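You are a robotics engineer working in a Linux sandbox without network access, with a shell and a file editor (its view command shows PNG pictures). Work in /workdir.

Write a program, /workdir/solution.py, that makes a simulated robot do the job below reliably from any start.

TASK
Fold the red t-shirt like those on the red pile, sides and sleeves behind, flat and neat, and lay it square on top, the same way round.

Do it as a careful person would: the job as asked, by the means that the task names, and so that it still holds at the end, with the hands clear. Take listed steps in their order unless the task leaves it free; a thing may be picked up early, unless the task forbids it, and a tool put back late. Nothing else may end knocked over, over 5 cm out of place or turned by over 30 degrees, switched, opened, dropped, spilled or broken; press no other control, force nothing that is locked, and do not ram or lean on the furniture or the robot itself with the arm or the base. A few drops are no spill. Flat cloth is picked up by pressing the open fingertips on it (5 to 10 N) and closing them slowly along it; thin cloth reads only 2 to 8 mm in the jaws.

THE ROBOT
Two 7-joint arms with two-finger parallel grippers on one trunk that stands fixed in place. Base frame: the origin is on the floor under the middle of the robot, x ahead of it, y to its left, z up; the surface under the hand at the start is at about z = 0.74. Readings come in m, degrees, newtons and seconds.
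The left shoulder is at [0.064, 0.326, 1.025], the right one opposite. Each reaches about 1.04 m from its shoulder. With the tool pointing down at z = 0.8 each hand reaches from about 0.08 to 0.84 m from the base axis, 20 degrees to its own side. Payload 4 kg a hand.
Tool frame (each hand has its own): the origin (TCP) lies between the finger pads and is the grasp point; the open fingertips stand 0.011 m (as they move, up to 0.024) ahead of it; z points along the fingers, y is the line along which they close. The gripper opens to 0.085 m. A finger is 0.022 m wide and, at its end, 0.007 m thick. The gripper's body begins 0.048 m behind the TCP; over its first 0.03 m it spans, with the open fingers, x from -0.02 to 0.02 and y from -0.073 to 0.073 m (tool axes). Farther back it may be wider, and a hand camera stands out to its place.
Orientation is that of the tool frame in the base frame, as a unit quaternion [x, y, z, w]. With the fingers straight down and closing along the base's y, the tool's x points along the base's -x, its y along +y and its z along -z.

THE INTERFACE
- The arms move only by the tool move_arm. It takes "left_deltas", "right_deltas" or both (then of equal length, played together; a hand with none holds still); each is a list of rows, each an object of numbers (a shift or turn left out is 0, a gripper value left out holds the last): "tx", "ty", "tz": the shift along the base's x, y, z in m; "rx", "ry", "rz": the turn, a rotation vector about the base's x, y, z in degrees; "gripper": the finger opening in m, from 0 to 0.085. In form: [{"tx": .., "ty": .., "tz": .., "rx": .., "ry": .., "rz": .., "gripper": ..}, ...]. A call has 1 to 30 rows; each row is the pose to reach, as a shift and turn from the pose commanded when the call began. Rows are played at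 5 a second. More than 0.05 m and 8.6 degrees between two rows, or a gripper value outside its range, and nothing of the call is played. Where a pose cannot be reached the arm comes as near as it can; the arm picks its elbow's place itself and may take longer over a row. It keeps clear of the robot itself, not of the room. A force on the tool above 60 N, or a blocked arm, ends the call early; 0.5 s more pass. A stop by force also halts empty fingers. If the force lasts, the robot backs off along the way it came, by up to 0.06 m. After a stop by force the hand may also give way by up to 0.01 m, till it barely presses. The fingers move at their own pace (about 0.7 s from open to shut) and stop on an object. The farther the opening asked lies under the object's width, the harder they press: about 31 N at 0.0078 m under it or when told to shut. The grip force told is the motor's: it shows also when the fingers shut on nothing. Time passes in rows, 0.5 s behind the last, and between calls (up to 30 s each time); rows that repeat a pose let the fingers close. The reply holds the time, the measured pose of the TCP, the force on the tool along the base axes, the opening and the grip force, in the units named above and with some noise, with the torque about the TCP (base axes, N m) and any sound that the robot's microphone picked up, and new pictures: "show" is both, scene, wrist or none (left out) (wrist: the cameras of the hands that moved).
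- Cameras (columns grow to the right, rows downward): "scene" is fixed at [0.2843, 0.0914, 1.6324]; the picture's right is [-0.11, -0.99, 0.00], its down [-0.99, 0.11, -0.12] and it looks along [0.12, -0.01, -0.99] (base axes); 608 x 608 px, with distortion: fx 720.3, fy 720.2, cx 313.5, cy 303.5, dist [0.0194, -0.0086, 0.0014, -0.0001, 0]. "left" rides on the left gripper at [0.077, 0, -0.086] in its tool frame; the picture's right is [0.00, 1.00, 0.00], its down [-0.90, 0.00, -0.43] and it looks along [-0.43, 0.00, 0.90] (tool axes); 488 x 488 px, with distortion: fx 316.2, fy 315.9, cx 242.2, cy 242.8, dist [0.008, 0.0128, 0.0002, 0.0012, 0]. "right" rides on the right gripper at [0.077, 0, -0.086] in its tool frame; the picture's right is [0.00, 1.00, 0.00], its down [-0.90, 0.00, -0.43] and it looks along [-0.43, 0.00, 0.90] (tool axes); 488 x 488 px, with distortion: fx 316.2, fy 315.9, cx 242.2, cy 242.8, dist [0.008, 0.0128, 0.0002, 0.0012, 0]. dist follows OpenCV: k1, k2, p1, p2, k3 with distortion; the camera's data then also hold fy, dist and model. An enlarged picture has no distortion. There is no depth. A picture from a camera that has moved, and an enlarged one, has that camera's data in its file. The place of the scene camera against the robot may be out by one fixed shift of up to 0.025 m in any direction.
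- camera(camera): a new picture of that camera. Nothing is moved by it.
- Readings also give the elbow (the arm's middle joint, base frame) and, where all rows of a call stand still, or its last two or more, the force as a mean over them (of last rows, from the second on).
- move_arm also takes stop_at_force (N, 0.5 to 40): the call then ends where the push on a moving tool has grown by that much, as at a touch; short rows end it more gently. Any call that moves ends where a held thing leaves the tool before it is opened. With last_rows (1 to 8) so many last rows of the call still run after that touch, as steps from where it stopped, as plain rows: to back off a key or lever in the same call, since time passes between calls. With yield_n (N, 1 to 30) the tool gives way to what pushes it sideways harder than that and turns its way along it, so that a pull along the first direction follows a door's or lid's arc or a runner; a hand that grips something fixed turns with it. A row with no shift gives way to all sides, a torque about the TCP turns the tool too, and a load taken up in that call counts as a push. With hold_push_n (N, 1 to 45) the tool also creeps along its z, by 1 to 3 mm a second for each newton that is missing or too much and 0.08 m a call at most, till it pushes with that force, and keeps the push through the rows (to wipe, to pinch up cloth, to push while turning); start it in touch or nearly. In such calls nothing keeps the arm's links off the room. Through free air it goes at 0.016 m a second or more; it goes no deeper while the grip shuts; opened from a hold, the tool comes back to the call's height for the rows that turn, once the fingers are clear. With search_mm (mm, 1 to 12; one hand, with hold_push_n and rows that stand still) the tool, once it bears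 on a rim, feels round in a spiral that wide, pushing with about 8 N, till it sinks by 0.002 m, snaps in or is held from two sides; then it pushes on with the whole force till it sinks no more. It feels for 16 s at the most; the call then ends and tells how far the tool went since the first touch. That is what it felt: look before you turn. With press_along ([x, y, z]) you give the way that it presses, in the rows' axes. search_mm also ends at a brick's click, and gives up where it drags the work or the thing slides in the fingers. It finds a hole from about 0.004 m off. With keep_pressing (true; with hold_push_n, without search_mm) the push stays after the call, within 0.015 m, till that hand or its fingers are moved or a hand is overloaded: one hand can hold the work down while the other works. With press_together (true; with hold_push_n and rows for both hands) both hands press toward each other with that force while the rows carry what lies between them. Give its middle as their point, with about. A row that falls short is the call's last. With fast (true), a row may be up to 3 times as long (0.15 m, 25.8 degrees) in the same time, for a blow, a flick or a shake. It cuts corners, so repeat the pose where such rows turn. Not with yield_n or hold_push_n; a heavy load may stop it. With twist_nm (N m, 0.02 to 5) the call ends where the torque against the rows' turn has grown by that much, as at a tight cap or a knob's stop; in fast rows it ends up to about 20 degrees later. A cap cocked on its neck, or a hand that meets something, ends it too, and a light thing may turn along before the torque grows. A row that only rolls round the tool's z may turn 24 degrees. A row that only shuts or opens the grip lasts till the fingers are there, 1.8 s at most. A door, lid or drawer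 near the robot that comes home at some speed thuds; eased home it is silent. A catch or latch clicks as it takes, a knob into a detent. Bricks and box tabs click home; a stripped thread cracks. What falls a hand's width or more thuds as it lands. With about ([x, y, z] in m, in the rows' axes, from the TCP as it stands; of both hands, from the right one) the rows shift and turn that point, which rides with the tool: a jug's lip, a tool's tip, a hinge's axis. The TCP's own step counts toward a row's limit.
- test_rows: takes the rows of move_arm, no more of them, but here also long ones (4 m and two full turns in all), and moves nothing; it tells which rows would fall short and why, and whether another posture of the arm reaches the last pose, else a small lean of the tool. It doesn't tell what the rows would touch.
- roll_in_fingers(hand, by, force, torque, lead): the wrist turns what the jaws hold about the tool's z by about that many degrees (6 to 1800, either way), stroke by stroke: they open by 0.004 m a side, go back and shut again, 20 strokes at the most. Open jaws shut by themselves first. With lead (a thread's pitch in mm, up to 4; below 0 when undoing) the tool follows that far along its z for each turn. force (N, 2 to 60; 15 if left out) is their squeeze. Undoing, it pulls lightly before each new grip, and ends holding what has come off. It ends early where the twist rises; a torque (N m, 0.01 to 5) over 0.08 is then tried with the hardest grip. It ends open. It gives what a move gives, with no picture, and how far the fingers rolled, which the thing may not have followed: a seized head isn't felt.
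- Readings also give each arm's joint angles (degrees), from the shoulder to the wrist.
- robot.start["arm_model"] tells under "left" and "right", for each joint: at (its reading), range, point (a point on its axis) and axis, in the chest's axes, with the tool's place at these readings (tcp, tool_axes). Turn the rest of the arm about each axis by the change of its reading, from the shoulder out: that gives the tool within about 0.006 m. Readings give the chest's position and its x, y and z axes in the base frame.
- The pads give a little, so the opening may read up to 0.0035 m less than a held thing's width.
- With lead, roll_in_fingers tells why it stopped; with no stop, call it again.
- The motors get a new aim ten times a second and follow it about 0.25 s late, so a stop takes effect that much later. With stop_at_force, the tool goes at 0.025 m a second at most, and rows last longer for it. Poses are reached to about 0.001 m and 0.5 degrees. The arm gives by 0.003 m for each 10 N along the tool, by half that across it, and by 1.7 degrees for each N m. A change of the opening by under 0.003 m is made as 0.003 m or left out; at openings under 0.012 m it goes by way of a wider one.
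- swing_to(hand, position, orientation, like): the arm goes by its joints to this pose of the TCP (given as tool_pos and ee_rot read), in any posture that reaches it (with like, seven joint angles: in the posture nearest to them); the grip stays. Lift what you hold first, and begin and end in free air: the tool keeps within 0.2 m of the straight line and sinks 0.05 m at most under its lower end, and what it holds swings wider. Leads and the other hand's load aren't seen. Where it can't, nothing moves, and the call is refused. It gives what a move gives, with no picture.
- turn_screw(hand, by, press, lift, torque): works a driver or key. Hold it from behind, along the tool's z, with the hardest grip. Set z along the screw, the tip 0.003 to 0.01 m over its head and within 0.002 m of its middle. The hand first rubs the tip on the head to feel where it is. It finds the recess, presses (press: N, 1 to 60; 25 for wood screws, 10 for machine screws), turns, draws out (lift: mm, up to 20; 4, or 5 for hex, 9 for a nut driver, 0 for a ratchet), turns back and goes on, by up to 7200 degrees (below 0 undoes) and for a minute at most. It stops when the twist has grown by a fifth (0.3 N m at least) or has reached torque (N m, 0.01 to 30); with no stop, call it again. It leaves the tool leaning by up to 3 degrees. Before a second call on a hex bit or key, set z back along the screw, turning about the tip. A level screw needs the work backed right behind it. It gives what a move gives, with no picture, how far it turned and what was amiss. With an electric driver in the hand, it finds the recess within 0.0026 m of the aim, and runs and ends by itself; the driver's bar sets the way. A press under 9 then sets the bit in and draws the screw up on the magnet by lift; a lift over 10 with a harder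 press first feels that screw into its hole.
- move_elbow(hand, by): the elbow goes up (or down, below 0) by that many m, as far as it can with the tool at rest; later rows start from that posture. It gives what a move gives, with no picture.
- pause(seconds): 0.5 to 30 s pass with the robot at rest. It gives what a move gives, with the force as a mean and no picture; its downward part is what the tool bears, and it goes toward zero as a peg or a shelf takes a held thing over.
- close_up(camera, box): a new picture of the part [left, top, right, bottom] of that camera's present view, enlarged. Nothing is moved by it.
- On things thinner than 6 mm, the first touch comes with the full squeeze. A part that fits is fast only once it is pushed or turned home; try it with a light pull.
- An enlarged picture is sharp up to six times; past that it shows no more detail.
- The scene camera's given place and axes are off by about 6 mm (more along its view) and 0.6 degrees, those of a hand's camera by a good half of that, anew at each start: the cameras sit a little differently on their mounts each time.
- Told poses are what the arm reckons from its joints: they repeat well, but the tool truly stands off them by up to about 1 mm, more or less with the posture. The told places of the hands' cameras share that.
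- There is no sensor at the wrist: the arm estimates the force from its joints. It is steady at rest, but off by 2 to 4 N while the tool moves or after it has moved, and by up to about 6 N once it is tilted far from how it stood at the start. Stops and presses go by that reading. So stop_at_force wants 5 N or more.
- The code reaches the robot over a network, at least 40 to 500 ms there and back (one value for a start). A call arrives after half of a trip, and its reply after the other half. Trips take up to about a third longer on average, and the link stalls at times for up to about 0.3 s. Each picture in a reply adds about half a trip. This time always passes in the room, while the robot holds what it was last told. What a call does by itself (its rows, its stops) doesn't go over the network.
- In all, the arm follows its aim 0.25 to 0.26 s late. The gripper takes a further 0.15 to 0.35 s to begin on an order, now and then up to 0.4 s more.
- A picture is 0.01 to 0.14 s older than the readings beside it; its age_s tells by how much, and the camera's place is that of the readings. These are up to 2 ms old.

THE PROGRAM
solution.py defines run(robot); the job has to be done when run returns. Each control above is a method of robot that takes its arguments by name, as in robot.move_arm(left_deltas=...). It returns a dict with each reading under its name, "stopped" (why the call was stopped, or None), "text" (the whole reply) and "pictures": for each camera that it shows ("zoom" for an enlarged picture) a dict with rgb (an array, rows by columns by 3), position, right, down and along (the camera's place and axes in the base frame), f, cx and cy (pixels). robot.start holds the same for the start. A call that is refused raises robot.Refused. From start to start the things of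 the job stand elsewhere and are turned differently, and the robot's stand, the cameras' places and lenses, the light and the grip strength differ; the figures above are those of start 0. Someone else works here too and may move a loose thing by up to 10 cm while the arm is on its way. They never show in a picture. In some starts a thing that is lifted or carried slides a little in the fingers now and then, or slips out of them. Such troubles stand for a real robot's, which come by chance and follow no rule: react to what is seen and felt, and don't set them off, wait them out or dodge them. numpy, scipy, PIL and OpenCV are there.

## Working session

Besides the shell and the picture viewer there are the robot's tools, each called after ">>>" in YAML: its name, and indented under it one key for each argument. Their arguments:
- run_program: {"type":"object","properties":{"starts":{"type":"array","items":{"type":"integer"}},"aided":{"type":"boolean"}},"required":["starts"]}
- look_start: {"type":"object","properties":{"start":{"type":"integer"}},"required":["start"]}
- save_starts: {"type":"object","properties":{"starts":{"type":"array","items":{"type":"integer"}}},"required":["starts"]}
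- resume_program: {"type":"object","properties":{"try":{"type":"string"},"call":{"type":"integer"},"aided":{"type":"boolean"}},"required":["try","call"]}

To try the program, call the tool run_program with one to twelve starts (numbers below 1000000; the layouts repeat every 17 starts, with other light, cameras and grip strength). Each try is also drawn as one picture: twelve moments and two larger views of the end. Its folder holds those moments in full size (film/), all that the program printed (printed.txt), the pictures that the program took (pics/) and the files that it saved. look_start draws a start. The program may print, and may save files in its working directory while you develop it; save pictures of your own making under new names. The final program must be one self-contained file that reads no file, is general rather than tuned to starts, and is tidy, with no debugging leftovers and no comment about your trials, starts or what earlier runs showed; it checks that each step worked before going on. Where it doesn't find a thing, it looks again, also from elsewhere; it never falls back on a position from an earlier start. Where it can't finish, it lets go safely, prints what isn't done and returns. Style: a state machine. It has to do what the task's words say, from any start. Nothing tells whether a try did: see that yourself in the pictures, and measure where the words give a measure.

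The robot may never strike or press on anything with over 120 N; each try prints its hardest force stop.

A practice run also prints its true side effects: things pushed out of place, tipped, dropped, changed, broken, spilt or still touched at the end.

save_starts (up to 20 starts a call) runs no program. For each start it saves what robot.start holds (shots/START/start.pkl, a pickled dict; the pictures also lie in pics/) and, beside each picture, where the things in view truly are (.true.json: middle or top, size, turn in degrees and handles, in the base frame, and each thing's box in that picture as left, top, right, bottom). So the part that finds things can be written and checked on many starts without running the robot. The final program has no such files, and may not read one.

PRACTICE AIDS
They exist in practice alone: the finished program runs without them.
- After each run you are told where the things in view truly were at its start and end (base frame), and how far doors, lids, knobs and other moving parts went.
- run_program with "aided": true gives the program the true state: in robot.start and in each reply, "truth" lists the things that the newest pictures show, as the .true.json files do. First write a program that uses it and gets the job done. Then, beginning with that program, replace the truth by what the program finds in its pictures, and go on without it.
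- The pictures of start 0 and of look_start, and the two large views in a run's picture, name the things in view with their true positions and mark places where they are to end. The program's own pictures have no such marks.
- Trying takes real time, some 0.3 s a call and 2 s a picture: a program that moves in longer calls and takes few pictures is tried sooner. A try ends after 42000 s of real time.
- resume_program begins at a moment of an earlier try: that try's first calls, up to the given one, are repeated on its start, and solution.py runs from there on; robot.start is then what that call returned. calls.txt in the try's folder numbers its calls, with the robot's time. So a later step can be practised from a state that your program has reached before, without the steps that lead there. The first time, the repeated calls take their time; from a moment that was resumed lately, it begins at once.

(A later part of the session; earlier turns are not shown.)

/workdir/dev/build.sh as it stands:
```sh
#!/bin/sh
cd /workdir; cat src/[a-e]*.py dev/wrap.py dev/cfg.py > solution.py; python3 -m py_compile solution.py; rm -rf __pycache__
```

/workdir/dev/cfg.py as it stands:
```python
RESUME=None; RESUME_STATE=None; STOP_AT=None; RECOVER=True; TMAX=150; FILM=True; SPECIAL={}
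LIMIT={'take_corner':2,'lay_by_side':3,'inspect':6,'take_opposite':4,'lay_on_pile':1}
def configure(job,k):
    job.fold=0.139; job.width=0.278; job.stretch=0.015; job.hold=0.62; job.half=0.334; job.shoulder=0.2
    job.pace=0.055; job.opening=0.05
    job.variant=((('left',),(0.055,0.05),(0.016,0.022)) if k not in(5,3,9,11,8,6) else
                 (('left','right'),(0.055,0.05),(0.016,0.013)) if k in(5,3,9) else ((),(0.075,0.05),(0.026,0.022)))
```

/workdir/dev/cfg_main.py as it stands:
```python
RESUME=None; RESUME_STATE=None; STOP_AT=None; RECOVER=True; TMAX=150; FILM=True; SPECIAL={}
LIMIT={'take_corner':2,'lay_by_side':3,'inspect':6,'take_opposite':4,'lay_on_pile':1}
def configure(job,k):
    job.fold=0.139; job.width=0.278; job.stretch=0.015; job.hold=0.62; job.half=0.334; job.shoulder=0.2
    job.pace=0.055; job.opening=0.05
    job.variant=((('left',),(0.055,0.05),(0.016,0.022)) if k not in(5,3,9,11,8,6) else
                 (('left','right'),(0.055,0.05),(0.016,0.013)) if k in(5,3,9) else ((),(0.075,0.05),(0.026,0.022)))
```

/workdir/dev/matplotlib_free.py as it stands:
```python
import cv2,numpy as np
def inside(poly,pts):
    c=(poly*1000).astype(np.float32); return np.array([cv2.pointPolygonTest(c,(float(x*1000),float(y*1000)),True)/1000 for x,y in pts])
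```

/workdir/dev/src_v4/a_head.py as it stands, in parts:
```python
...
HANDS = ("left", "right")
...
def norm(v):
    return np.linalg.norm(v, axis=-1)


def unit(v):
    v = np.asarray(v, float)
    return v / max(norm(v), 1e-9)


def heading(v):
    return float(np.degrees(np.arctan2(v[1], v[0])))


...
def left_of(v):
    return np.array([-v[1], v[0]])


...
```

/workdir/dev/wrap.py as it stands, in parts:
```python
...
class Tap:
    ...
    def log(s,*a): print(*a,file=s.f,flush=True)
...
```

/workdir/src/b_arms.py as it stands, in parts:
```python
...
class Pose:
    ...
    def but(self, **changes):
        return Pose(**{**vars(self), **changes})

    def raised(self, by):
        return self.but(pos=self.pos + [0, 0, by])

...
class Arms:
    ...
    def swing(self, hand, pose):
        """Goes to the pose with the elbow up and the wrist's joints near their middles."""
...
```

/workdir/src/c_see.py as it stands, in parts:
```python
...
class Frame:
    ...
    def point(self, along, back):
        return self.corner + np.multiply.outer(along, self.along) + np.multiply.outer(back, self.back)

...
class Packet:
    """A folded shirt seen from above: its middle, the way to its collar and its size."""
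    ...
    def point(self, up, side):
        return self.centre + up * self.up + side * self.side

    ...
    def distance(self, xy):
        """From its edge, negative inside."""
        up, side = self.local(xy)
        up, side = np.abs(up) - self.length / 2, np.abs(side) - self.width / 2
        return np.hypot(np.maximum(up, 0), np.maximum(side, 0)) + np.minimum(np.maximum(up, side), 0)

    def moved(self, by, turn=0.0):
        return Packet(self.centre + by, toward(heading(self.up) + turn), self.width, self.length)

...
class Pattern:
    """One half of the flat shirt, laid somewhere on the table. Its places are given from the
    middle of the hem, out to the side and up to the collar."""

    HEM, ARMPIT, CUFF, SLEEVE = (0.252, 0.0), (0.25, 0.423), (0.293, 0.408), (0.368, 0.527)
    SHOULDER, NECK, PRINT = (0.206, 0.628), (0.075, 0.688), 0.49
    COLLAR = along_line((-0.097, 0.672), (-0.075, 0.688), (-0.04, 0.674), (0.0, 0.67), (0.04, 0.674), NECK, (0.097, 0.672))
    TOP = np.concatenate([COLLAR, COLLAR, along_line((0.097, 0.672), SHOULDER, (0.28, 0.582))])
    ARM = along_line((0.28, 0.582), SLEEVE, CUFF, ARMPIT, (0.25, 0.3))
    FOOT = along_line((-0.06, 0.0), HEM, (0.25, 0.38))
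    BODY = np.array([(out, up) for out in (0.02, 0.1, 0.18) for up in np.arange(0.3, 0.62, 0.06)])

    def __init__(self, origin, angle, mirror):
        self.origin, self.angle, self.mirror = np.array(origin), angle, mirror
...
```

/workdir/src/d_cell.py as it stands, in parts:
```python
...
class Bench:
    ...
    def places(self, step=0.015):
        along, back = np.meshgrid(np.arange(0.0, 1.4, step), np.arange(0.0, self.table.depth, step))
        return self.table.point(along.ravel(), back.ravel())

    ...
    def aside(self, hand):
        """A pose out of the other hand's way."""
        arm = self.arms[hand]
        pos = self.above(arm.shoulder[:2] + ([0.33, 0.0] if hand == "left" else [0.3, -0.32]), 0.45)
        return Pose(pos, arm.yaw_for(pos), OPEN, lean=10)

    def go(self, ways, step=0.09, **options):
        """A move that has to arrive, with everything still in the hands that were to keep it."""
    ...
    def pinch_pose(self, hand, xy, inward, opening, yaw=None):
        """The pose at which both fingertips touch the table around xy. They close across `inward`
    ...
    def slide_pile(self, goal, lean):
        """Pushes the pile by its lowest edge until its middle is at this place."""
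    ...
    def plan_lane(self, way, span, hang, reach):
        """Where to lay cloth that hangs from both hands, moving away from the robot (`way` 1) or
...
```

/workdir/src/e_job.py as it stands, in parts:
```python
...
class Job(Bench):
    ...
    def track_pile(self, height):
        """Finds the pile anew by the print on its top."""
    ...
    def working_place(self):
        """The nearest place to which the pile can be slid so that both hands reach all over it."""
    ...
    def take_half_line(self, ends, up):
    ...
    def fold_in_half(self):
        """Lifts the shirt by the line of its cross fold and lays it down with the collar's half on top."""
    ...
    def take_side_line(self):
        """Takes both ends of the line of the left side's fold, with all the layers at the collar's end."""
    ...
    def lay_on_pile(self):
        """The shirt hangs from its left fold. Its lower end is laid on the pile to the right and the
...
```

```bash
cd /workdir; cat src/e_job.py
```

```text
# ---------------------------------------------------------------- the job

class Job(Bench):
    """The states of the job; each one does its step and names the next."""

    def __init__(self, robot):
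        super().__init__(robot)
        self.first = None
        self.by_corner = False
        self.laid = None
        self.way = -1
        self.fresh = True

    def survey(self):
        arms = self.arms
        sides = {"left": 0.36, "right": -0.36}
        for hand, y in sides.items():
            arms.swing(hand, Pose((0.4, y, 1.3), yaw=180, lean=20))
        pictures = []
        for x, lean in ((0.38, 12), (0.62, 35)):
            self.go({h: Pose((x, y, 1.3), 180, OPEN, lean) for h, y in sides.items()}, show="wrist")
            pictures += arms.pictures(HANDS)
        further = [("right", (0.4, -0.8)), ("right", (0.75, -0.7)), ("right", (0.2, -0.8)), ("left", (0.5, 0.0))]
        for _ in range(7):
            view = TopView(pictures, self.level, cell=0.004)
            blobs = view.blobs()
            cut = [blob.centre for blob in blobs[:2] if not blob.whole]
            if len(blobs) >= 2 and not cut:
                pile, shirt = sorted(blobs[:2], key=lambda blob: fit_packet(blob).misfit)
                self.table, left_seen = find_table(view, shirt.centre)
                if left_seen:
                    self.pile = fit_packet(pile)
                    self.measure_pile()
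                    self.spot = shirt.centre
                    return self.take_corner
                if self.table:
                    cut = [self.table.point(-0.05, 0.3)]
            if not cut and not further:
                break
            hand, place = ("left" if cut[0][1] > 0 else "right", cut[0]) if cut else further.pop(0)
            pictures += self.look({hand: np.array(place)})
        raise GiveUp("the table, the shirt and the pile were not all found")

    def measure_pile(self):
        pictures = self.look({"right": self.pile.centre}, height=0.45, left=self.aside("left"))
        view = TopView(pictures, self.level + 0.03, self.pile.centre - 0.36, self.pile.centre + 0.36, 0.002)
        blobs = view.blobs(self.table)
        if not blobs:
            raise Setback("the pile is not where it was")
        blob = min(blobs, key=lambda blob: norm(blob.centre - self.pile.centre))
        self.pile = self.home = fit_packet(blob)
        self.print_area = blob.print_area
        self.pile_mark = self.mark_of(self.pile, pictures, 0.039)

    def mark_of(self, packet, pictures, height, place=(-0.02, 0.0)):
        """Where the print on top of this packet is, in the packet's axes, and how it is turned."""
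        near = packet.point(*place)
        blobs = TopView(pictures, self.level + height, near - 0.3, near + 0.3, 0.002).blobs(self.table)
        mark = blobs[0].mark(near) if blobs else None
        if mark is None:
            raise Setback("the print is not in view")
        return np.array(packet.local(mark[0])), wrap(mark[1] - heading(packet.side), 180)

    def track_pile(self, height):
        """Finds the pile anew by the print on its top."""
        pictures = self.look({"right": self.pile.centre}, height=0.45, left=self.aside("left"))
        place, slant = self.pile_mark
        now, turn = self.mark_of(self.pile, pictures, height, place)
        turned = self.pile.moved(0, turn - slant)
        self.pile = turned.moved(self.pile.point(*now) - turned.point(*place))
        self.note("pile", self.pile.centre.round(3), round(heading(self.pile.up) - 90, 1))

    def take_corner(self):
        """One hand takes the corner that stands out most from the crumpled shirt."""
        hand = "left" if self.beyond("left", self.spot, 0.86) == 0 else "right"
        pictures = self.look({hand: self.spot}, height=0.42, **{other(hand): self.aside(other(hand))})
        heap = self.cloth(pictures, self.spot, height=0.006, cell=0.002)
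        hidden = heap.view.sample(heap.view.grow(heap.view.seen, -0.015), heap.outline) < 0.5
        tip = heap.sharpest(5 * np.maximum(self.beyond(hand, heap.outline, 0.82) - 0.08, 0) + hidden
                            + (self.table.margin(heap.outline) < 0.01) + (self.pile.distance(heap.outline) < 0.04))
        self.pinch({hand: heap.grip_for(tip, 0.032)}, opening=0.032, thick=0.008)
        self.first, self.by_corner, self.fresh = hand, self.fresh, False
        return self.take_opposite

    def take_opposite(self):
        """Hangs the shirt from one hand and lays out its lower end; the other hand takes the tip."""
        first, second = self.first, other(self.first)
        plans, tails = [], self.places()
        for angle in range(-45, 46, 15):
            way = toward(heading(self.table.along) + angle) * (-1 if first == "left" else 1)
            cost = (3 * self.beyond(first, tails, 0.76) + 3 * self.beyond(second, tails + 0.12 * way, 0.6)
                    + 3 * self.beyond(first, tails + 0.54 * way, 0.8) + 4 * np.maximum(0.14 - self.room(tails), 0)
                    + 4 * np.maximum(0.05 - self.room(tails + 0.54 * way), 0)
                    + 0.1 * norm(tails + 0.2 * way - [0.45, 0]) + 0.002 * abs(angle))
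            plans.append((cost.min(), tails[cost.argmin()], way))
        _, tail, way = min(plans, key=lambda plan: plan[0])
        self.spot = tail + 0.2 * way
        self.go({first: [self.arms.pose[first].raised(0.1 * (self.arms.pos(first)[2] < self.level + 0.3)),
                         self.carrying(first, tail, 0.83, -way)]}, step=[0.05, 0.09], rest=2)
        self.go({first: self.carrying(first, tail + 0.54 * way, 0.3, -way)}, step=0.06)
        guess = tail + 0.1 * way
        strip = self.cloth(self.look({second: guess}, height=0.33), guess, reach=0.3)
        self.pinch_tip(second, strip.tip(-way)[0], -way)
        if self.by_corner:
            self.way = -1
            return self.lay_diagonal
        self.release([first])
        self.go({first: self.aside(first)})
        self.first, self.by_corner = second, True
        return self.take_opposite

    def lay_diagonal(self):
        """Held by opposite corners and laid down, the shirt shows its collar and one whole side."""
        self.hang_and_lay(self.way, 0.68, 0.56, reach=0.76, drop=0.07)
        self.laid = "diagonal"
        return self.inspect

    def overview(self, backs=(0.16, -0.16), height=0.003):
        """The whole shirt, from several places above it."""
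        pictures = []
        for _ in range(3):
            for back in backs:
                middle = self.spot + back * self.table.back
                pictures += self.look({"left": middle - 0.2 * self.table.along,
                                       "right": middle + 0.2 * self.table.along}, 0.48)
            shirt = self.cloth(pictures, self.spot, reach=0.65, height=height)
            self.spot = shirt.centre
            if shirt.whole:
                break
        return shirt

    def sides(self, shirt):
        sides = find_sides(shirt) if shirt.area > 0.12 else []
        return [side for side in sides if side.doubt < (0.014 if side.foot else 0.0108)]

    def inspect(self):
        """Looks how the shirt lies, and takes it by what lies open."""
        shirt = self.overview()
        sides = self.sides(shirt)
        face_up = shirt.print_area > 0.0005 or self.laid == "side"
        if self.laid == "diagonal" and self.way < 0 and not (sides and face_up):
            tips = [shirt.tip(way) for way in (-self.table.along, self.table.along)]
            self.pinch({hand: (tip + 0.02 * inward, inward) for hand, (tip, inward, _) in zip(HANDS, tips)}, 0.04, thick=0.004)
            self.way = 1
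            return self.lay_diagonal
        if not sides:
            return self.take_corner
        side = min(sides, key=lambda side: side.doubt + 0.001 * side.top.out @ self.table.back + 0.002 * (not side.foot))
        if side.foot and shirt.print_area > 0.6 * self.print_area:
            ends = self.half_line(shirt, side)
            if ends:
                self.take_half_line(ends, side.top.up)
                return self.fold_in_half
        top = side.top
        shoulder = shirt.edge(top.point((self.shoulder, 0.56)), top.up) - 0.024 * top.up
        hem = side.corner + 0.02 * unit(shirt.points[norm(shirt.points - side.corner) < 0.04].mean(0) - side.corner)
        left, right = sorted((hem, shoulder), key=heading, reverse=True)
        self.pinch({"left": (left, right - left), "right": (right, left - right)}, self.opening)
        self.way = np.sign(top.out @ left_of(right - left)) * (1 if face_up else -1)
        self.laid = "side"
        return self.lay_by_side

    def lay_by_side(self):
        """Held by the shoulder and the hem's corner of one side, the shirt is laid flat, face up."""
        self.hang_and_lay(self.way, self.hold, 0.6)
        return self.inspect

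    def half_line(self, shirt, side):
        """Where the line of the cross fold meets the shirt's two edges; None unless the shirt lies flat."""
        top, foot = side.top, side.foot
        near = shirt.outline[norm(shirt.outline - top.point((-Pattern.HEM[0], 0))) < 0.12]
        if not len(near):
            return None
        corner = near[np.argmax(near @ (-0.7 * top.out - top.up))]
        from_top = [top.point((sign * 0.25, self.half)) for sign in (1, -1)]
        from_hem = [foot.point((0.25, self.half)), corner + self.half * unit(from_top[1] - corner)]
        ends = [shirt.edge((a + b) / 2 - 0.08 * way, way) for a, b, way in zip(from_top, from_hem, (top.out, -top.out))]
        slack = [(b - a) @ top.up for a, b in zip(from_top, from_hem)]
        widths = norm(ends[0] - ends[1]), norm(corner - foot.point(Pattern.HEM))
        self.note("half line", np.round(slack, 3), np.round(widths, 3))
        return ends if max(np.abs(slack)) < 0.045 and min(widths) > 0.45 else None

    def working_place(self):
        """The nearest place to which the pile can be slid so that both hands reach all over it."""
        places = [self.home.moved(shift * unit(-self.table.along - inward * self.table.back))
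                  for shift in (0, *np.arange(0.05, 0.6, 0.01)) for inward in (0, 0.1, 0.2)]

        def cost(pile):
            spare = min(self.arms["left"].spare(self.above(pile.point(0.11, side), height))
                        for side, height in ((-0.03, 0.45), (-0.15, 0.34)))
            return (10 * max(0.015 - spare, 0) + norm(pile.centre - self.home.centre)
                    + 10 * max(0.04 - self.table.margin(pile.corners()).min(), 0) * (pile is not places[0])
                    + 10 * max(0.29 - self.arms["right"].radius(pile.point(-0.15, 0.14)), 0))
        return min(places, key=cost)

    def plan_half(self, side):
        """Where to lay the shirt folded in half: a frame at the middle of the fold that looks to the
        collar. The left hand holds the shirt's left edge if `side` is 1, its right edge if -1."""
        pile = self.working_place()
        origins = self.places()
        plans = []
        for angle in range(-40, 131, 5):
            frames = Frame(origins, toward(heading(self.table.back) + angle))
            cost = 0.0
            for up, radius, weight in ((0, 0.85, 1), (0.33, 0.88, 2)):
                left, right = frames.point(-0.23 * side, up), frames.point(0.23 * side, up)
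                cost += weight * (self.beyond("left", left, radius) + self.beyond("right", right, radius) + self.crossing(left, right))
            left, right = frames.point(-0.14, 0.3), frames.point(-0.14, 0.02)
            cost += 2 * (self.beyond("left", left, 0.7) + self.beyond("right", right, 0.7)) + self.crossing(left, right)
            for along, up, clear, weight in ((0.25, 0, 0.03, 3), (0.25, 0.33, 0.03, 3), (-0.25, 0, 0.03, 3), (-0.25, 0.33, 0.03, 3),
                                             (-0.14, 0.36, 0.04, 3), (0, 0, 0.04, 3), (0.36, 0.2, 0.02, 1), (0.25, 0.15, 0.03, 3)):
                xy = frames.point(along, up)
                cost += weight * np.maximum(clear - np.minimum(self.table.margin(xy), pile.distance(xy)), 0)
            cost += 3 * np.maximum(0.25 - (pile.centre - frames.point(0, 0.18)) @ self.table.along, 0)
            cost += 0.02 * norm(frames.point(0, 0.18) - self.spot) + 0.0001 * abs(angle - 45 * (1 - side))
            plans.append((cost.min(), Frame(origins[cost.argmin()], frames.back)))
        self.note("half plan", round(min(plan[0] for plan in plans), 3))
        return min(plans, key=lambda plan: plan[0])[1]

    def take_half_line(self, ends, up):
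        right, left = sorted(ends, key=lambda xy: xy @ self.table.back + 0.5 * heading(xy) / 180)
        along = unit(right - left)
        side = np.sign(left_of(along) @ up)
        self.piece = self.plan_half(side)
        self.turn = wrap(heading(side * self.piece.along) + 90) - wrap(heading(along) + 90)
        places = {"left": (left + 0.02 * along, along), "right": (right - 0.02 * along, -along)}
        self.pinch(places, self.opening, yaws={
            hand: self.turning_yaw(hand, xy, [self.piece.point(sign * side * 0.23, up) for up in (0.33, 0)], inward, self.turn)
            for (hand, (xy, inward)), sign in zip(places.items(), (-1, 1))})

    def climb(self, goal, height, stretch):
        """Stations that lift what both hands hold off the table, turn it and take it to this place."""
        left, right = (self.arms.pose[hand].pos[:2] for hand in HANDS)
        middle, span = (left + right) / 2, self.span() + stretch
        steps = ((0, 0, 0.2), (0.12, 0.06, 0.55), (0.35, 0.3, 0.9), (0.6, 0.55, 1), (0.8, 0.8, 1), (1, 1, 1))
        return [self.abreast(middle + way * (goal - middle), toward(heading(right - left) + share * self.turn), span, lift * height)
                for way, share, lift in steps]

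    def fold_in_half(self):
        """Lifts the shirt by the line of its cross fold and lays it down with the collar's half on top."""
        piece = self.piece
        self.laid = None
        self.spot = piece.point(0, 0.18)
        self.go(self.through(*self.climb(piece.point(0, 0.34), 0.43, self.stretch)), step=0.06, rest=2)
        along, span = unit(self.arms.pose["right"].pos - self.arms.pose["left"].pos)[:2], self.span()
        self.go(self.through(*(self.abreast(piece.point(0, up), along, span - slack, height) for up, height, slack in
                               ((0.31, 0.35, 0), (0.04, 0.06, 0), (0, 0.035, self.stretch)))), step=0.05)
        self.release(HANDS)
        return self.fetch_pile

    def measure_half(self):
        """The shirt folded in half: its outline, and the packet that its side folds will make."""
        shirt = self.overview(backs=(0.06, -0.1), height=0.006)
        mark = shirt.mark(self.piece.point(0, 0.16))
        if mark is None:
            raise Setback("the shirt folded in half does not show its print")
        up = self.piece.back
        across = np.linspace(-0.17, 0.17, 9)
        for _ in range(2):
            fold = np.array([shirt.edge(mark[0] + side * left_of(up) - 0.08 * up, -up) for side in across])
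            slope, foot = np.polyfit(across, fold, 1)
            up = -left_of(unit(slope))
        bow = norm(fold - foot - across[:, None] * slope).max()
        top = Pattern(mark[0] - Pattern.PRINT * up, heading(up), 1).refined(shirt, Pattern.COLLAR)
        neck = top.point((0, Pattern.NECK[1]))
        self.note("half", round(heading(up)), bow.round(3), top.misfit(shirt, Pattern.COLLAR).round(4), np.round([(neck - foot) @ up, (neck - foot) @ left_of(up)], 3),
                  np.round([(shirt.edge(top.point((side, 0.55)), up) - foot) @ up for side in (0.2, 0.14, 0.07, -0.07, -0.14, -0.2)], 3),
                  np.round([norm(shirt.edge(foot + 0.04 * up, way) - foot - 0.04 * up) for way in (left_of(up), -left_of(up))], 3))
        if top.misfit(shirt, Pattern.COLLAR) > 0.006:
            neck = foot + 0.36 * up
        return shirt, Packet((neck + foot) / 2, unit(neck - foot), self.width, norm(neck - foot))

    def fetch_pile(self):
        """Slides the pile to where both hands reach over it, if they do not where it stands."""
        self.measure_half()
        goal = self.working_place().centre
        self.track_pile(0.039)
        if norm(goal - self.pile.centre) > 0.04:
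            self.slide_pile(goal, 0)
            self.track_pile(0.039)
        return self.take_side_line

    def take_side_line(self):
        """Takes both ends of the line of the left side's fold, with all the layers at the collar's end."""
        shirt, packet = self.measure_half()
        up, line = packet.up, packet.point(0, self.fold)
        top, bottom = shirt.edge(line, up), shirt.edge(line, -up)
        self.turn = wrap(heading(self.pile.up) - heading(up))
        sweeps, openings, insets = self.variant
        places = {"left": (top - insets[0] * up, -up), "right": (bottom + insets[1] * up, up)}
        self.pinch(places, dict(zip(HANDS, openings)), thick=0.006, sweeps=sweeps, yaws={
            hand: self.turning_yaw(hand, xy, [self.pile.point(sign * 0.14, side) for side in (-0.14, 0.14)],
                                   left_of(way) if hand in sweeps else way, self.turn)
            for (hand, (xy, way)), sign in zip(places.items(), (1, -1))})
        self.offset = packet.local((self.arms.pos("left") + self.arms.pos("right")) / 2)[0]
        self.sweeps = sweeps
        return self.lay_on_pile

    def lay_on_pile(self):
        """The shirt hangs from its left fold. Its lower end is laid on the pile to the right and the
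        rest back over it to the left, so that both sides end up behind."""
        pile = self.pile
        self.go(self.through(*self.climb(pile.point(self.offset, 0.2), 0.55, 0.008)), step=0.06, rest=2)
        span = self.span()

        def poses(side, height, slack=0):
            both = self.abreast(pile.point(self.offset, side), -pile.up, span - slack, 0.04 + height)
            return {hand: pose.raised(0.012 * (hand in self.sweeps) * min(height / 0.1, 1)) for hand, pose in both.items()}
        self.go(self.through(poses(0.08, 0.49), poses(-0.03, 0.405), poses(-0.145, 0.295)), step=0.04)
        self.go(self.through(poses(0.01, 0.135), poses(0.1, 0.065), poses(0.135, 0.042, 0.008)), step=0.035)
        self.release(HANDS, 0.045)
        return self.check_packet

    def check_packet(self):
        pile = self.pile
        pictures = self.look({"right": pile.centre}, height=0.45, left=self.aside("left"))
        self.keep(pictures, pile.centre)
        self.pile_mark = self.mark_of(pile, pictures, 0.06)
        self.note("packet", self.pile_mark[0].round(3), round(self.pile_mark[1], 1))
        return self.return_pile

    def return_pile(self):
        """Slides the pile back to where it stood."""
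        if norm(self.home.centre - self.pile.centre) > 0.025:
            self.slide_pile(self.home.centre, 25)
            self.track_pile(0.06)
        return None

    def recover(self, state, setback):
        """The state from which to go on after a setback."""
        arms = self.arms
        if isinstance(setback, Missed):
            return state
        holding = [hand for hand in HANDS if arms.holds(hand)]
        self.laid = None
        if len(holding) == 1 and not isinstance(setback, Stuck):
            self.first, self.by_corner = holding[0], self.by_corner and state == self.take_opposite
            free = other(self.first)
            self.go({free: [arms.pose[free].raised(0.08).but(grip=OPEN), self.aside(free)]})
            return self.take_opposite
        self.release(HANDS)
        if isinstance(setback, Stuck):
            for hand in HANDS:
                arms.swing(hand, self.aside(hand))
        return self.inspect
```

```bash
cd /workdir; cat dev/fake.py dev/layouts.py dev/ov.py; ls runs | tr '\n' ' '
```

```text
"""crude stand-in robot: PBD sheet without self-collision, painter's renderer"""
import numpy as np, cv2, pickle, sys, os
from scipy.spatial.transform import Rotation as R
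from scipy import sparse
from matplotlib_free import inside
class Refused(Exception): pass
LAY={3:((0.21,0.6),0,(0.536,-0.39,-96),(0.41,0.039)),0:((0.206,0.695),0,(0.555,-0.39,-90),(0.426,0.16)),1:((0.36,0.748),0,(0.704,-0.206,-108),(0.609,0.198)),2:((0.258,0.25),0,(0.589,-0.77,-73),(0.509,-0.376)),4:((0.207,0.30),0,(0.491,-0.733,-97),(0.413,-0.352)),5:((0.212,0.70),0,(0.488,-0.279,-97),(0.486,0.143)),7:((0.255,1.05),0,(0.525,-0.012,-68),(0.56,0.465)),9:((0.254,0.555),0,(0.52,-0.54,-96),(0.499,-0.104)),10:((0.358,0.448),0,(0.685,-0.65,-70),(0.592,-0.201)),11:((0.21,0.697),0,(0.488,-0.253,-106),(0.451,0.17)),13:((0.21,0.41),0,(0.497,-0.558,-96),(0.424,-0.223)),14:((0.306,0.495),0,(0.575,-0.49,-68),(0.59,-0.126)),15:((0.784,0.141),-45,(0.26,-0.743,-122),(0.516,-0.534))}
HALF=np.array([(0,0),(0.23,0),(0.23,0.41),(0.26,0.395),(0.345,0.52),(0.21,0.625),(0.072,0.68),(0,0.667)])
if os.path.exists('/workdir/dev/half.npy'): HALF=np.load('/workdir/dev/half.npy')
class Fake:
    Refused=Refused
    def __init__(s,k):
        st=pickle.load(open('/workdir/shots/0/start.pkl','rb')); s.start=st; s.t=0
        c,a,s.pile,heap=LAY[k]; s.c=np.array(c); a=np.radians(a); s.b=np.array([np.cos(a),np.sin(a)]); s.a=np.array([s.b[1],-s.b[0]])
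        s.P={h:np.array(st[h+'_tool_pos']) for h in('left','right')}; s.R={h:R.from_quat(st[h+'_ee_rot']) for h in s.P}; s.G={h:0.085 for h in s.P}; s.held={h:None for h in s.P}
        from scipy.spatial import Delaunay
        poly=np.vstack([HALF,(HALF*[-1,1])[-2:0:-1]]); pts=[]
        for p,q in zip(poly,np.roll(poly,-1,0)):
            n=max(1,int(round(np.linalg.norm(q-p)/0.035))); pts+=[p+(q-p)*i/n for i in range(n)]
        g=np.array([(x+0.0175*(j%2),y) for j,y in enumerate(np.arange(0.03,0.8,0.03)) for x in np.arange(-0.525,0.5,0.035)])
        U=np.vstack([pts,g[inside(poly,g)>0.018]]); T=Delaunay(U).simplices; s.T=T[inside(poly,U[T].mean(1))>0.002]; s.U=U
        E=np.unique(np.sort(np.vstack([s.T[:,[0,1]],s.T[:,[1,2]],s.T[:,[0,2]]]),1),axis=0); s.L=np.linalg.norm(U[E[:,0]]-U[E[:,1]],axis=1)
        n=len(U); s.A=sparse.csr_matrix((np.r_[np.ones(len(E)),-np.ones(len(E))],(np.r_[np.arange(len(E)),np.arange(len(E))],np.r_[E[:,0],E[:,1]])),(len(E),n)); s.K=(s.A.T@s.A).toarray(); s.inv={}
        r=U-[0,0.5]; d=np.linalg.norm(r,axis=1); th=np.arctan2(r[:,1],r[:,0])
        s.X=np.c_[heap[0]+0.1-d*0.35+0.02*np.sin(d*30),heap[1]+0.2*d*np.sin(3*th),0.745+0.12*d*(1+np.cos(3*th))*.5]; d=np.linalg.norm(U-[0.23*(1 if k%2 else -1),0],axis=1); s.X=np.c_[heap[0]-0.13+0.3*d+0.01*np.sin(40*d),heap[1]+0.13*np.minimum(d*3,1)*np.sin(9*U[:,0]+7*U[:,1]),0.745+0.02*d*(1+np.cos(20*U[:,0]))]; s.V=s.X*0; s.layer=np.zeros(n); s.awake=0; s.clock=0
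    def flat(s,c,ang):
        a=np.radians(ang); up=np.array([np.cos(a),np.sin(a)]); out=np.array([up[1],-up[0]])
        s.X=np.c_[c+s.U[:,:1]*out+(s.U[:,1:]-0.34)*up,np.full(len(s.U),0.742)]; s.V=s.X*0; s.layer[:]=0; s.awake=0
    def floor(s,X):
        o=X[:,:2]-s.c; on=(o@s.b>0)&(o@s.a>0)&(X[:,2]>0.70); p=s.pilelocal(X[:,:2]); onp=(np.abs(p[:,0])<0.186)&(np.abs(p[:,1])<0.143)
        return np.where(onp,0.781,np.where(on,0.742,0.0))
    def pilelocal(s,xy):
        a=np.radians(s.pile[2]+90); u=np.array([np.cos(a),np.sin(a)]); o=xy-s.pile[:2]; return np.stack([o@u,o@[-u[1],u[0]]],-1)
    def step(s,dt):
        pins={}
        for h,v in s.held.items():
            if v is not None:
                for i,o in zip(*v): pins[i]=s.P[h]+s.R[h].apply([0,0,0.02])+o
        s.awake=1.0 if pins else s.awake-dt
        if s.awake<=0: return
        key=tuple(sorted(pins)); m=0.004; w=np.zeros(len(s.X)); w[list(key)]=50
        if key not in s.inv: s.inv={key:np.linalg.inv(s.K+np.diag(m+w))}
        tgt=s.X*0
        for i,p in pins.items(): tgt[i]=p
        s.V*=0.9; s.V[:,2]-=9.8*dt; Y=s.X+s.V*dt; X=Y.copy(); fl=s.floor(s.X); lam=X*0
        for it in range(14):
            D=s.A@X; D*=(s.L/np.maximum(np.linalg.norm(D,axis=1),1e-9))[:,None]
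            X=s.inv[key]@(s.A.T@D+m*(Y+lam)+w[:,None]*tgt)
            n=np.maximum(lam[:,2]+(fl-X[:,2]),0); t=lam[:,:2]-(X-s.X)[:,:2]; tn=np.linalg.norm(t,axis=1); lam=np.c_[t*np.minimum(1,0.6*n/np.maximum(tn,1e-9))[:,None],n]
        X[:,2]=np.maximum(X[:,2],fl); s.V=(X-s.X)/dt; s.X=X; s.clock+=dt; s.layer[X[:,2]>fl+0.015]=s.clock
    def reply(s,show=(),stopped=None):
        r={'time_s':s.t,'stopped':stopped,'text':'','pictures':{h:s.render(h) for h in show}}
        for h in s.P: r.update({h+'_tool_pos':s.P[h].tolist(),h+'_ee_rot':s.R[h].as_quat().tolist(),h+'_width':max(s.G[h],0.004 if s.held[h] else 0),h+'_contact_force':[0,0,0],h+'_grip_force':0,h+'_joint angles':[0]})
        return r
    def render(s,h):
        p=dict(position=s.P[h]+s.R[h].apply([0.077,0,-0.086]),right=s.R[h].apply([0,1,0]),down=s.R[h].apply([-0.903,0,-0.43]),along=s.R[h].apply([-0.43,0,0.903]),f=316.,cx=243.,cy=243.)
        u,v=np.meshgrid((np.arange(488)-243)/316,(np.arange(488)-243)/316); d=p['along']+u[...,None]*p['right']+v[...,None]*p['down']
        def hit(z): return (p['position']+d*((z-p['position'][2])/np.minimum(d[...,2:],-1e-3)))[...,:2]
        im=np.zeros((488,488,3),np.uint8)+np.uint8([90,62,55]); o=hit(0.74)-s.c; im[(o@s.b>0)&(o@s.a>0)&(o@s.a<1.5)]=(170,165,150); im[(o@s.b>0.78)]=(215,215,215)
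        for z in(0.75,0.765,0.779):
            q=s.pilelocal(hit(z)); im[(np.abs(q[...,0])<0.172)&(np.abs(q[...,1])<0.136)&(q[...,0]<np.interp(np.abs(q[...,1]),[0,0.072,0.136],[0.158,0.172,0.145]))]=(140,58,50)
        im[(np.abs(q[...,0]+0.02)<0.03)&(np.abs(q[...,1])<0.06)]=(200,190,170)
        o=s.X-p['position']; z=o@p['along']; uv=np.c_[o@p['right'],o@p['down']]/np.maximum(z,1e-3)[:,None]*316+243
        N=np.cross(s.X[s.T[:,1]]-s.X[s.T[:,0]],s.X[s.T[:,2]]-s.X[s.T[:,0]]); C=s.U[s.T].mean(1)
        for i in np.argsort(s.layer[s.T].mean(1)+s.X[s.T,2].mean(1)):
            t=s.T[i]
            if z[t].min()<0.03: continue
            front=N[i]@o[t[0]]<0; pr=front and abs(C[i,0])<0.06 and abs(C[i,1]-0.475)<0.03
            cv2.fillConvexPoly(im,np.round(uv[t]*8).astype(np.int32),(200,190,170) if pr else (140,58,50),shift=3)
        p['rgb']=im; return p
    def swing_to(s,hand,position,orientation,like=None):
        s.P[hand]=np.array(position); s.R[hand]=R.from_quat(orientation); s.t+=7; return s.reply()
    def camera(s,camera): return s.reply([camera])
    def pause(s,seconds):
        for i in range(int(seconds*50)): s.step(0.02)
        s.t+=seconds; return s.reply()
    def move_arm(s,left_deltas=None,right_deltas=None,show='none',fast=False,stop_at_force=None,**kw):
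        D={h:d for h,d in(('left',left_deltas),('right',right_deltas)) if d}; assert len({len(d) for d in D.values()})==1; n=len(next(iter(D.values()))); assert n<=30
        W={h:[(s.P[h],s.R[h],s.G[h])]+[(s.P[h]+[r['tx'],r['ty'],r['tz']],R.from_rotvec([r['rx'],r['ry'],r['rz']],degrees=True)*s.R[h],r['gripper']) for r in d] for h,d in D.items()}
        for h,w in W.items():
            for a,b in zip(w,w[1:]):
                if np.linalg.norm(a[0]-b[0])>(0.15 if fast else 0.05) or np.degrees((a[1]*b[1].inv()).magnitude())>(25.8 if fast else 8.6): raise Refused('row too long')
                sh=np.array([0.06,0.33 if h=='left' else -0.33,1.025])
                if np.linalg.norm(b[0]-b[1].apply([0,0,0.31])-sh)>0.733: print('   OUT OF REACH',h,b[0].round(2))
        stop=None
        for k in range(n):
            for i in range(1,11):
                for h,w in W.items(): s.P[h]=w[k][0]+(w[k+1][0]-w[k][0])*i/10; s.R[h]=w[k+1][1]
                s.step(0.02)
                if stop_at_force:
                    for h in W:
                        z=s.R[h].apply([0,0,1]); tip=s.P[h]+z*(np.sqrt(0.0578**2-(s.G[h]/2-0.0054)**2)-0.0333)
                        if tip[2]-0.011*np.hypot(*z[:2])<s.floor(tip[None])[0]: stop='push'
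                    if all(s.held.values()) and np.linalg.norm(s.P['left']-s.P['right'])>np.linalg.norm(s.U[s.held['left'][0][0]]-s.U[s.held['right'][0][0]]): stop='push'
                if stop: break
            s.t+=0.2
            if stop: break
            if np.linalg.norm(s.P['left']-s.P['right'])<0.16: print('   HANDS CLOSE',s.P['left'].round(2),s.P['right'].round(2))
            for h,w in W.items():
                g=w[k+1][2]
                if g==0 and s.G[h]>0:
                    tip=s.P[h]+s.R[h].apply([0,0,0.02]); d=np.linalg.norm((s.X-tip)[:,:2],axis=1)+(np.abs(s.X[:,2]-tip[2])>0.08); i=np.argsort(d)[:1]; i=i[d[i]<0.03]
                    if len(i): s.held[h]=(list(i),[np.zeros(3)])
                if g>0.01: s.held[h]=None
                s.G[h]=g
        for i in range(30): s.step(0.02)
        s.t+=0.7
        return s.reply(list(D) if show in('wrist','both') else (),stop)
if __name__=='__main__':
    src=open('/workdir/solution.py').read()
    for k in map(int,sys.argv[1:]):
        d=f'/tmp/fake_start{k}'; os.system(f'rm -rf {d}; mkdir {d}'); os.chdir(d); g={}; exec(compile(src,'/workdir/solution.py','exec'),g); f=Fake(k)
        if os.environ.get('FLAT'):
            old=g['Job'].take_corner
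            def take_corner(job,f=f):
                lane,_=job.plan_lane(1,0.62,0.53,0.85); job.spot=lane.point(0,-0.2); f.flat(job.spot,g['heading'](lane.along)); return job.inspect
            g['Job'].take_corner=take_corner
            g['Job'].sides=lambda job,shirt:[s for s in g['find_sides'](shirt) if s.doubt<0.02]
        g['run'](f); print(k,'done',round(f.t))
import sys,pickle,glob
exec(open('/workdir/solution.py').read())
class R: start=pickle.load(open('/workdir/shots/0/start.pkl','rb'))
def job_for(k):
    j=Job(R); configure(j,k)
    w=[l for r in('010','008','009') for f in glob.glob(f'/workdir/runs/{r}_start{k}/log.txt') for l in open(f) if l.startswith('table')][0].replace('[',' ').replace(']',' ').split()
    j.table=Table(np.array([float(w[1]),float(w[2])]),toward(float(w[3])),float(w[4])); j.pile=Packet([float(w[6]),float(w[7])],toward(float(w[8])+90),float(w[9]),float(w[10]))
    return j
"""usage: ov.py out.png cols half cell run:look ..."""
import sys,os
sys.path.insert(0,'/workdir/dev')
from ortho import *
out,cols,half,cell=sys.argv[1],int(sys.argv[2]),float(sys.argv[3]),float(sys.argv[4])
ims=[]
for a in sys.argv[5:]:
    r,n=a.split(':'); run='/workdir/runs/'+r.replace('_','_start'); n=int(n)
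    pics,near,_,kw=pickle.load(open(f'{run}/look_{n:03d}.pkl','rb'))
    near=near+np.array(eval(os.environ.get("OFF","[0,0]")))
    im,px=ortho(pics,near,half,cell,0.743+(kw.get('height',0.003)-0.003),1.35)
    try:
        t=truth_at(run,n)['red t-shirt'][0]; mark(im,px,t)
    except Exception as e: pass
    cv2.drawMarker(im,px(near),(255,0,255),0,8)
    cv2.putText(im,f'{a} {np.round(near,2)}',(4,14),0,.45,(0,255,255),1); ims.append(im)
h=min(i.shape[0] for i in ims); w=min(i.shape[1] for i in ims); ims=[i[:h,:w] for i in ims]
while len(ims)%cols: ims.append(ims[0]*0)
cv2.imwrite(out,np.vstack([np.hstack(ims[i:i+cols]) for i in range(0,len(ims),cols)]))
002_start1 003_start0 004_start0 004_start11 004_start3 004_start5 004_start6 004_start8 005_start0 005_start1 005_start10 005_start11 005_start13 005_start14 005_start15 005_start2 005_start4 005_start5 005_start7 005_start9 006_start0 006_start1 006_start10 006_start11 006_start13 006_start14 006_start2 006_start3 006_start4 006_start5 006_start7 006_start9 007_start0 007_start1 007_start10 007_start11 007_start12 007_start13 007_start14 007_start2 007_start3 007_start4 007_start5 007_start9 008_start0 008_start1 008_start10 008_start11 008_start12 008_start13 008_start14 008_start2 008_start3 008_start4 008_start5 008_start9 009_start1 009_start10 009_start11 009_start13 009_start15 009_start16 009_start2 009_start4 009_start5 009_start6 009_start7 009_start8 010_start0 010_start1 010_start10 010_start11 010_start12 010_start13 010_start16 010_start2 010_start4 010_start5 010_start6 010_start7 011_start5 012_start11 
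```

View /workdir/start0/pics/000_scene.png

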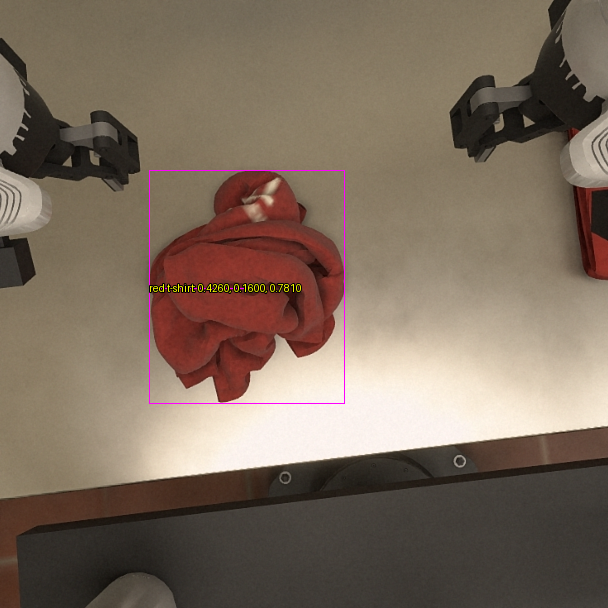

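```bash
cd /workdir; sed -i 's/(0.206, 0.628), (0.075, 0.688), 0.49$/(0.206, 0.628), (0.075, 0.688), 0.475/' src/c_see.py; sed -i 's/return ends if max(np.abs(slack)) < 0.045 and min(widths) > 0.45 else None/return ends if max(np.abs(slack)) < 0.05 and min(widths) > 0.42 else None/' src/e_job.py; cp dev/cfg_main.py dev/cfg.py; sh dev/build.sh; time FLAT=1 OMP_NUM_THREADS=1 python3 dev/fake.py 10 5; grep -E '^==|sides|half|SETB|packet|pile|Error|line' /tmp/fake_start10/log.txt /tmp/fake_start5/log.txt | cut -c1-220
```

```text
setback in fetch_pile the print is not in view
setback in inspect the fingers did not meet the table
setback in inspect the fingers did not meet the table
setback in inspect the fingers did not meet the table
setback in inspect the fingers did not meet the table
setback in inspect the fingers did not meet the table
too often inspect
10 done 99
setback in check_packet the print is not in view
too often lay_on_pile
5 done 115
/tmp/fake_start10/log.txt:== survey
/tmp/fake_start10/log.txt:table [0.358 0.447] 0.0 0.776 pile [ 0.685 -0.65 ] -70.0 0.274 0.347 print 0.0076
/tmp/fake_start10/log.txt:== take_corner
/tmp/fake_start10/log.txt:== inspect
/tmp/fake_start10/log.txt:   sides [(1.0, True, -90, 0), (1.1, True, -90, -180), (13.3, True, -70, -160)] print 0.0075 area 0.357
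/tmp/fake_start10/log.txt:   half line [-0.002  0.001] [0.501 0.5  ]
/tmp/fake_start10/log.txt:   half plan 0.222
/tmp/fake_start10/log.txt:== fold_in_half
/tmp/fake_start10/log.txt:== fetch_pile
/tmp/fake_start10/log.txt:   half 11 0.002 0.0005 [ 0.353 -0.007] [0.327 0.324 0.354 0.346 0.313 0.287] [0.253 0.247]
/tmp/fake_start10/log.txt:   pile [ 0.685 -0.65 ] -70.1
/tmp/fake_start10/log.txt:SETBACK the print is not in view
/tmp/fake_start10/log.txt:== inspect
/tmp/fake_start10/log.txt:   sides [(17.0, False, -69, 21), (18.0, False, 49, -41), (28.4, False, 8, 98)] print 0.0075 area 0.17
/tmp/fake_start10/log.txt:SETBACK the fingers did not meet the table
/tmp/fake_start10/log.txt:== inspect
/tmp/fake_start10/log.txt:   sides [(16.9, False, -68, 22), (17.7, False, 50, -40), (20.9, False, 138, -132)] print 0.0075 area 0.17
/tmp/fake_start10/log.txt:SETBACK the fingers did not meet the table
/tmp/fake_start10/log.txt:== inspect
/tmp/fake_start10/log.txt:   sides [(16.6, False, -67, 23), (17.7, False, 50, -40), (28.5, False, 8, 98)] print 0.0075 area 0.17
/tmp/fake_start10/log.txt:SETBACK the fingers did not meet the table
/tmp/fake_start10/log.txt:== inspect
/tmp/fake_start10/log.txt:   sides [(16.6, False, -67, 23), (17.7, False, 50, -40), (20.9, False, 138, -132)] print 0.0075 area 0.17
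/tmp/fake_start10/log.txt:SETBACK the fingers did not meet the table
/tmp/fake_start10/log.txt:== inspect
/tmp/fake_start10/log.txt:   sides [(16.6, False, -67, 23), (17.8, False, 50, -40), (20.9, False, 138, -132)] print 0.0075 area 0.17
/tmp/fake_start10/log.txt:SETBACK the fingers did not meet the table
/tmp/fake_start5/log.txt:== survey
/tmp/fake_start5/log.txt:table [0.21  0.698] 0.0 0.78 pile [ 0.487 -0.279] -97.0 0.275 0.348 print 0.0076
/tmp/fake_start5/log.txt:== take_corner
/tmp/fake_start5/log.txt:== inspect
/tmp/fake_start5/log.txt:   sides [(0.9, True, -90, 180), (1.0, True, -90, 0), (13.4, True, -110, -20)] print 0.0077 area 0.357
/tmp/fake_start5/log.txt:   half line [-0.002 -0.001] [0.5 0.5]
/tmp/fake_start5/log.txt:   half plan 0.016
/tmp/fake_start5/log.txt:== fold_in_half
/tmp/fake_start5/log.txt:== fetch_pile
/tmp/fake_start5/log.txt:   half 76 0.013 0.0047 [0.331 0.007] [0.298 0.346 0.333 0.309 0.298 0.287] [0.263 0.237]
/tmp/fake_start5/log.txt:   pile [ 0.487 -0.279] -97.1
/tmp/fake_start5/log.txt:== take_side_line
/tmp/fake_start5/log.txt:   half 76 0.012 0.0043 [ 0.327 -0.008] [0.354 0.342 0.331 0.307 0.295 0.285] [0.265 0.239]
/tmp/fake_start5/log.txt:== lay_on_pile
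/tmp/fake_start5/log.txt:== check_packet
/tmp/fake_start5/log.txt:SETBACK the print is not in view
/tmp/fake_start5/log.txt:== inspect
/tmp/fake_start5/log.txt:   sides [(59.7, False, 72, -18), (59.8, False, 93, -177), (60.1, False, -107, 163)] print 0.0 area 0.001
/tmp/fake_start5/log.txt:== take_corner
/tmp/fake_start5/log.txt:== inspect
/tmp/fake_start5/log.txt:   sides [(0.9, True, -90, 180), (1.0, True, -90, 0), (13.4, True, -110, -20)] print 0.0077 area 0.357
/tmp/fake_start5/log.txt:   half line [-0.002 -0.001] [0.5 0.5]
/tmp/fake_start5/log.txt:   half plan 0.016
/tmp/fake_start5/log.txt:== fold_in_half
/tmp/fake_start5/log.txt:== fetch_pile
/tmp/fake_start5/log.txt:   half 76 0.013 0.0047 [0.331 0.007] [0.298 0.346 0.333 0.309 0.298 0.287] [0.263 0.237]
/tmp/fake_start5/log.txt:   pile [ 0.487 -0.279] -96.9
/tmp/fake_start5/log.txt:== take_side_line
/tmp/fake_start5/log.txt:   half 76 0.013 0.0044 [ 0.328 -0.001] [0.34  0.344 0.332 0.307 0.296 0.284] [0.265 0.238]
real	0m14.701s
user	0m14.346s
sys	0m0.394s
```

```bash
cd /workdir; cp dev/cfg_main.py dev/cfg.py; cat >> dev/cfg.py <<'EOF'
def dry(job,tap):
    arms=job.arms
    def attempt(name,f):
        tap.log('==',name)
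        try: f()
        except Setback as e:
            tap.log('SETBACK',e); print(name,e)
            for h in HANDS: arms.swing(h,job.aside(h))
    heap=job.spot.copy(); level=job.level
    lane,_=job.plan_lane(1,0.62,0.6,0.85)
    c=lane.point(0,-0.2); job.spot=c
    def hover(places,opening=0.05,thick=0,yaws=None,sweeps=()):
        poses={}
        for hand,(xy,inward) in places.items():
            pose=job.pinch_pose(hand,xy,left_of(inward) if hand in sweeps else inward,0.05,(yaws or {}).get(hand))
            job.twist[hand]=pose.yaw-heading(inward); poses[hand]=pose.raised(0.075).but(grip=0.02)
        job.go(poses)
    job.pinch=hover
    def half():
        job.take_half_line([c+0.25*lane.back,c-0.25*lane.back],lane.along)
        job.level=level+0.07
        try: job.fold_in_half()
        finally: job.level=level
    attempt('half',half)
    goal=job.working_place()
    def fetch():
        job.track_pile(0.039)
        g=goal
        while g.distance(heap)<0.21 and norm(g.centre-job.pile.centre)>0.01: g=g.moved(0.01*unit(job.pile.centre-g.centre))
        tap.log('goal',g.centre.round(3),goal.centre.round(3))
        if norm(g.centre-job.pile.centre)>0.04:
            job.slide_pile(g.centre,0); job.track_pile(0.039)
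    attempt('fetch',fetch)
    real=job.pile
    def zlay():
        p=job.piece; job.pile=goal
        class S:
            def edge(s,line,way): return line+0.16*way
        job.measure_half=lambda:(S(),Packet(p.point(0,0.177),p.back,0.278,0.354))
        job.take_side_line()
        job.level=level+0.02
        try: job.lay_on_pile()
        finally: job.level=level
    attempt('zlay',zlay)
    job.pile=real
    def back():
        if norm(job.home.centre-job.pile.centre)>0.025:
            job.slide_pile(job.home.centre,25); job.track_pile(0.039)
    attempt('back',back)
SPECIAL={'take_corner':dry}; FILM=False
EOF
sh dev/build.sh; OMP_NUM_THREADS=1 python3 dev/fake.py 5 9 4; grep -E '^==|sides|half|SETB|packet|pile|Error|line|goal' /tmp/fake_start9/log.txt /tmp/fake_start5/log.txt | cut -c1-220
```

```text
5 done 49
9 done 55
half the cloth lies out of reach
4 done 49
/tmp/fake_start9/log.txt:== survey
/tmp/fake_start9/log.txt:table [0.254 0.552] 0.0 0.776 pile [ 0.519 -0.539] -96.0 0.275 0.348 print 0.0076
/tmp/fake_start9/log.txt:== half
/tmp/fake_start9/log.txt:   half plan 0.005
/tmp/fake_start9/log.txt:== fetch
/tmp/fake_start9/log.txt:   pile [ 0.519 -0.539] -95.7
/tmp/fake_start9/log.txt:goal [ 0.501 -0.451] [ 0.484 -0.363]
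/tmp/fake_start9/log.txt:   pile [ 0.519 -0.54 ] -95.9
/tmp/fake_start9/log.txt:== zlay
/tmp/fake_start9/log.txt:== back
/tmp/fake_start5/log.txt:== survey
/tmp/fake_start5/log.txt:table [0.21  0.698] 0.0 0.78 pile [ 0.487 -0.279] -97.0 0.275 0.348 print 0.0076
/tmp/fake_start5/log.txt:== half
/tmp/fake_start5/log.txt:   half plan 0.017
/tmp/fake_start5/log.txt:== fetch
/tmp/fake_start5/log.txt:   pile [ 0.487 -0.279] -97.1
/tmp/fake_start5/log.txt:goal [ 0.487 -0.279] [ 0.487 -0.279]
/tmp/fake_start5/log.txt:== zlay
/tmp/fake_start5/log.txt:== back
```

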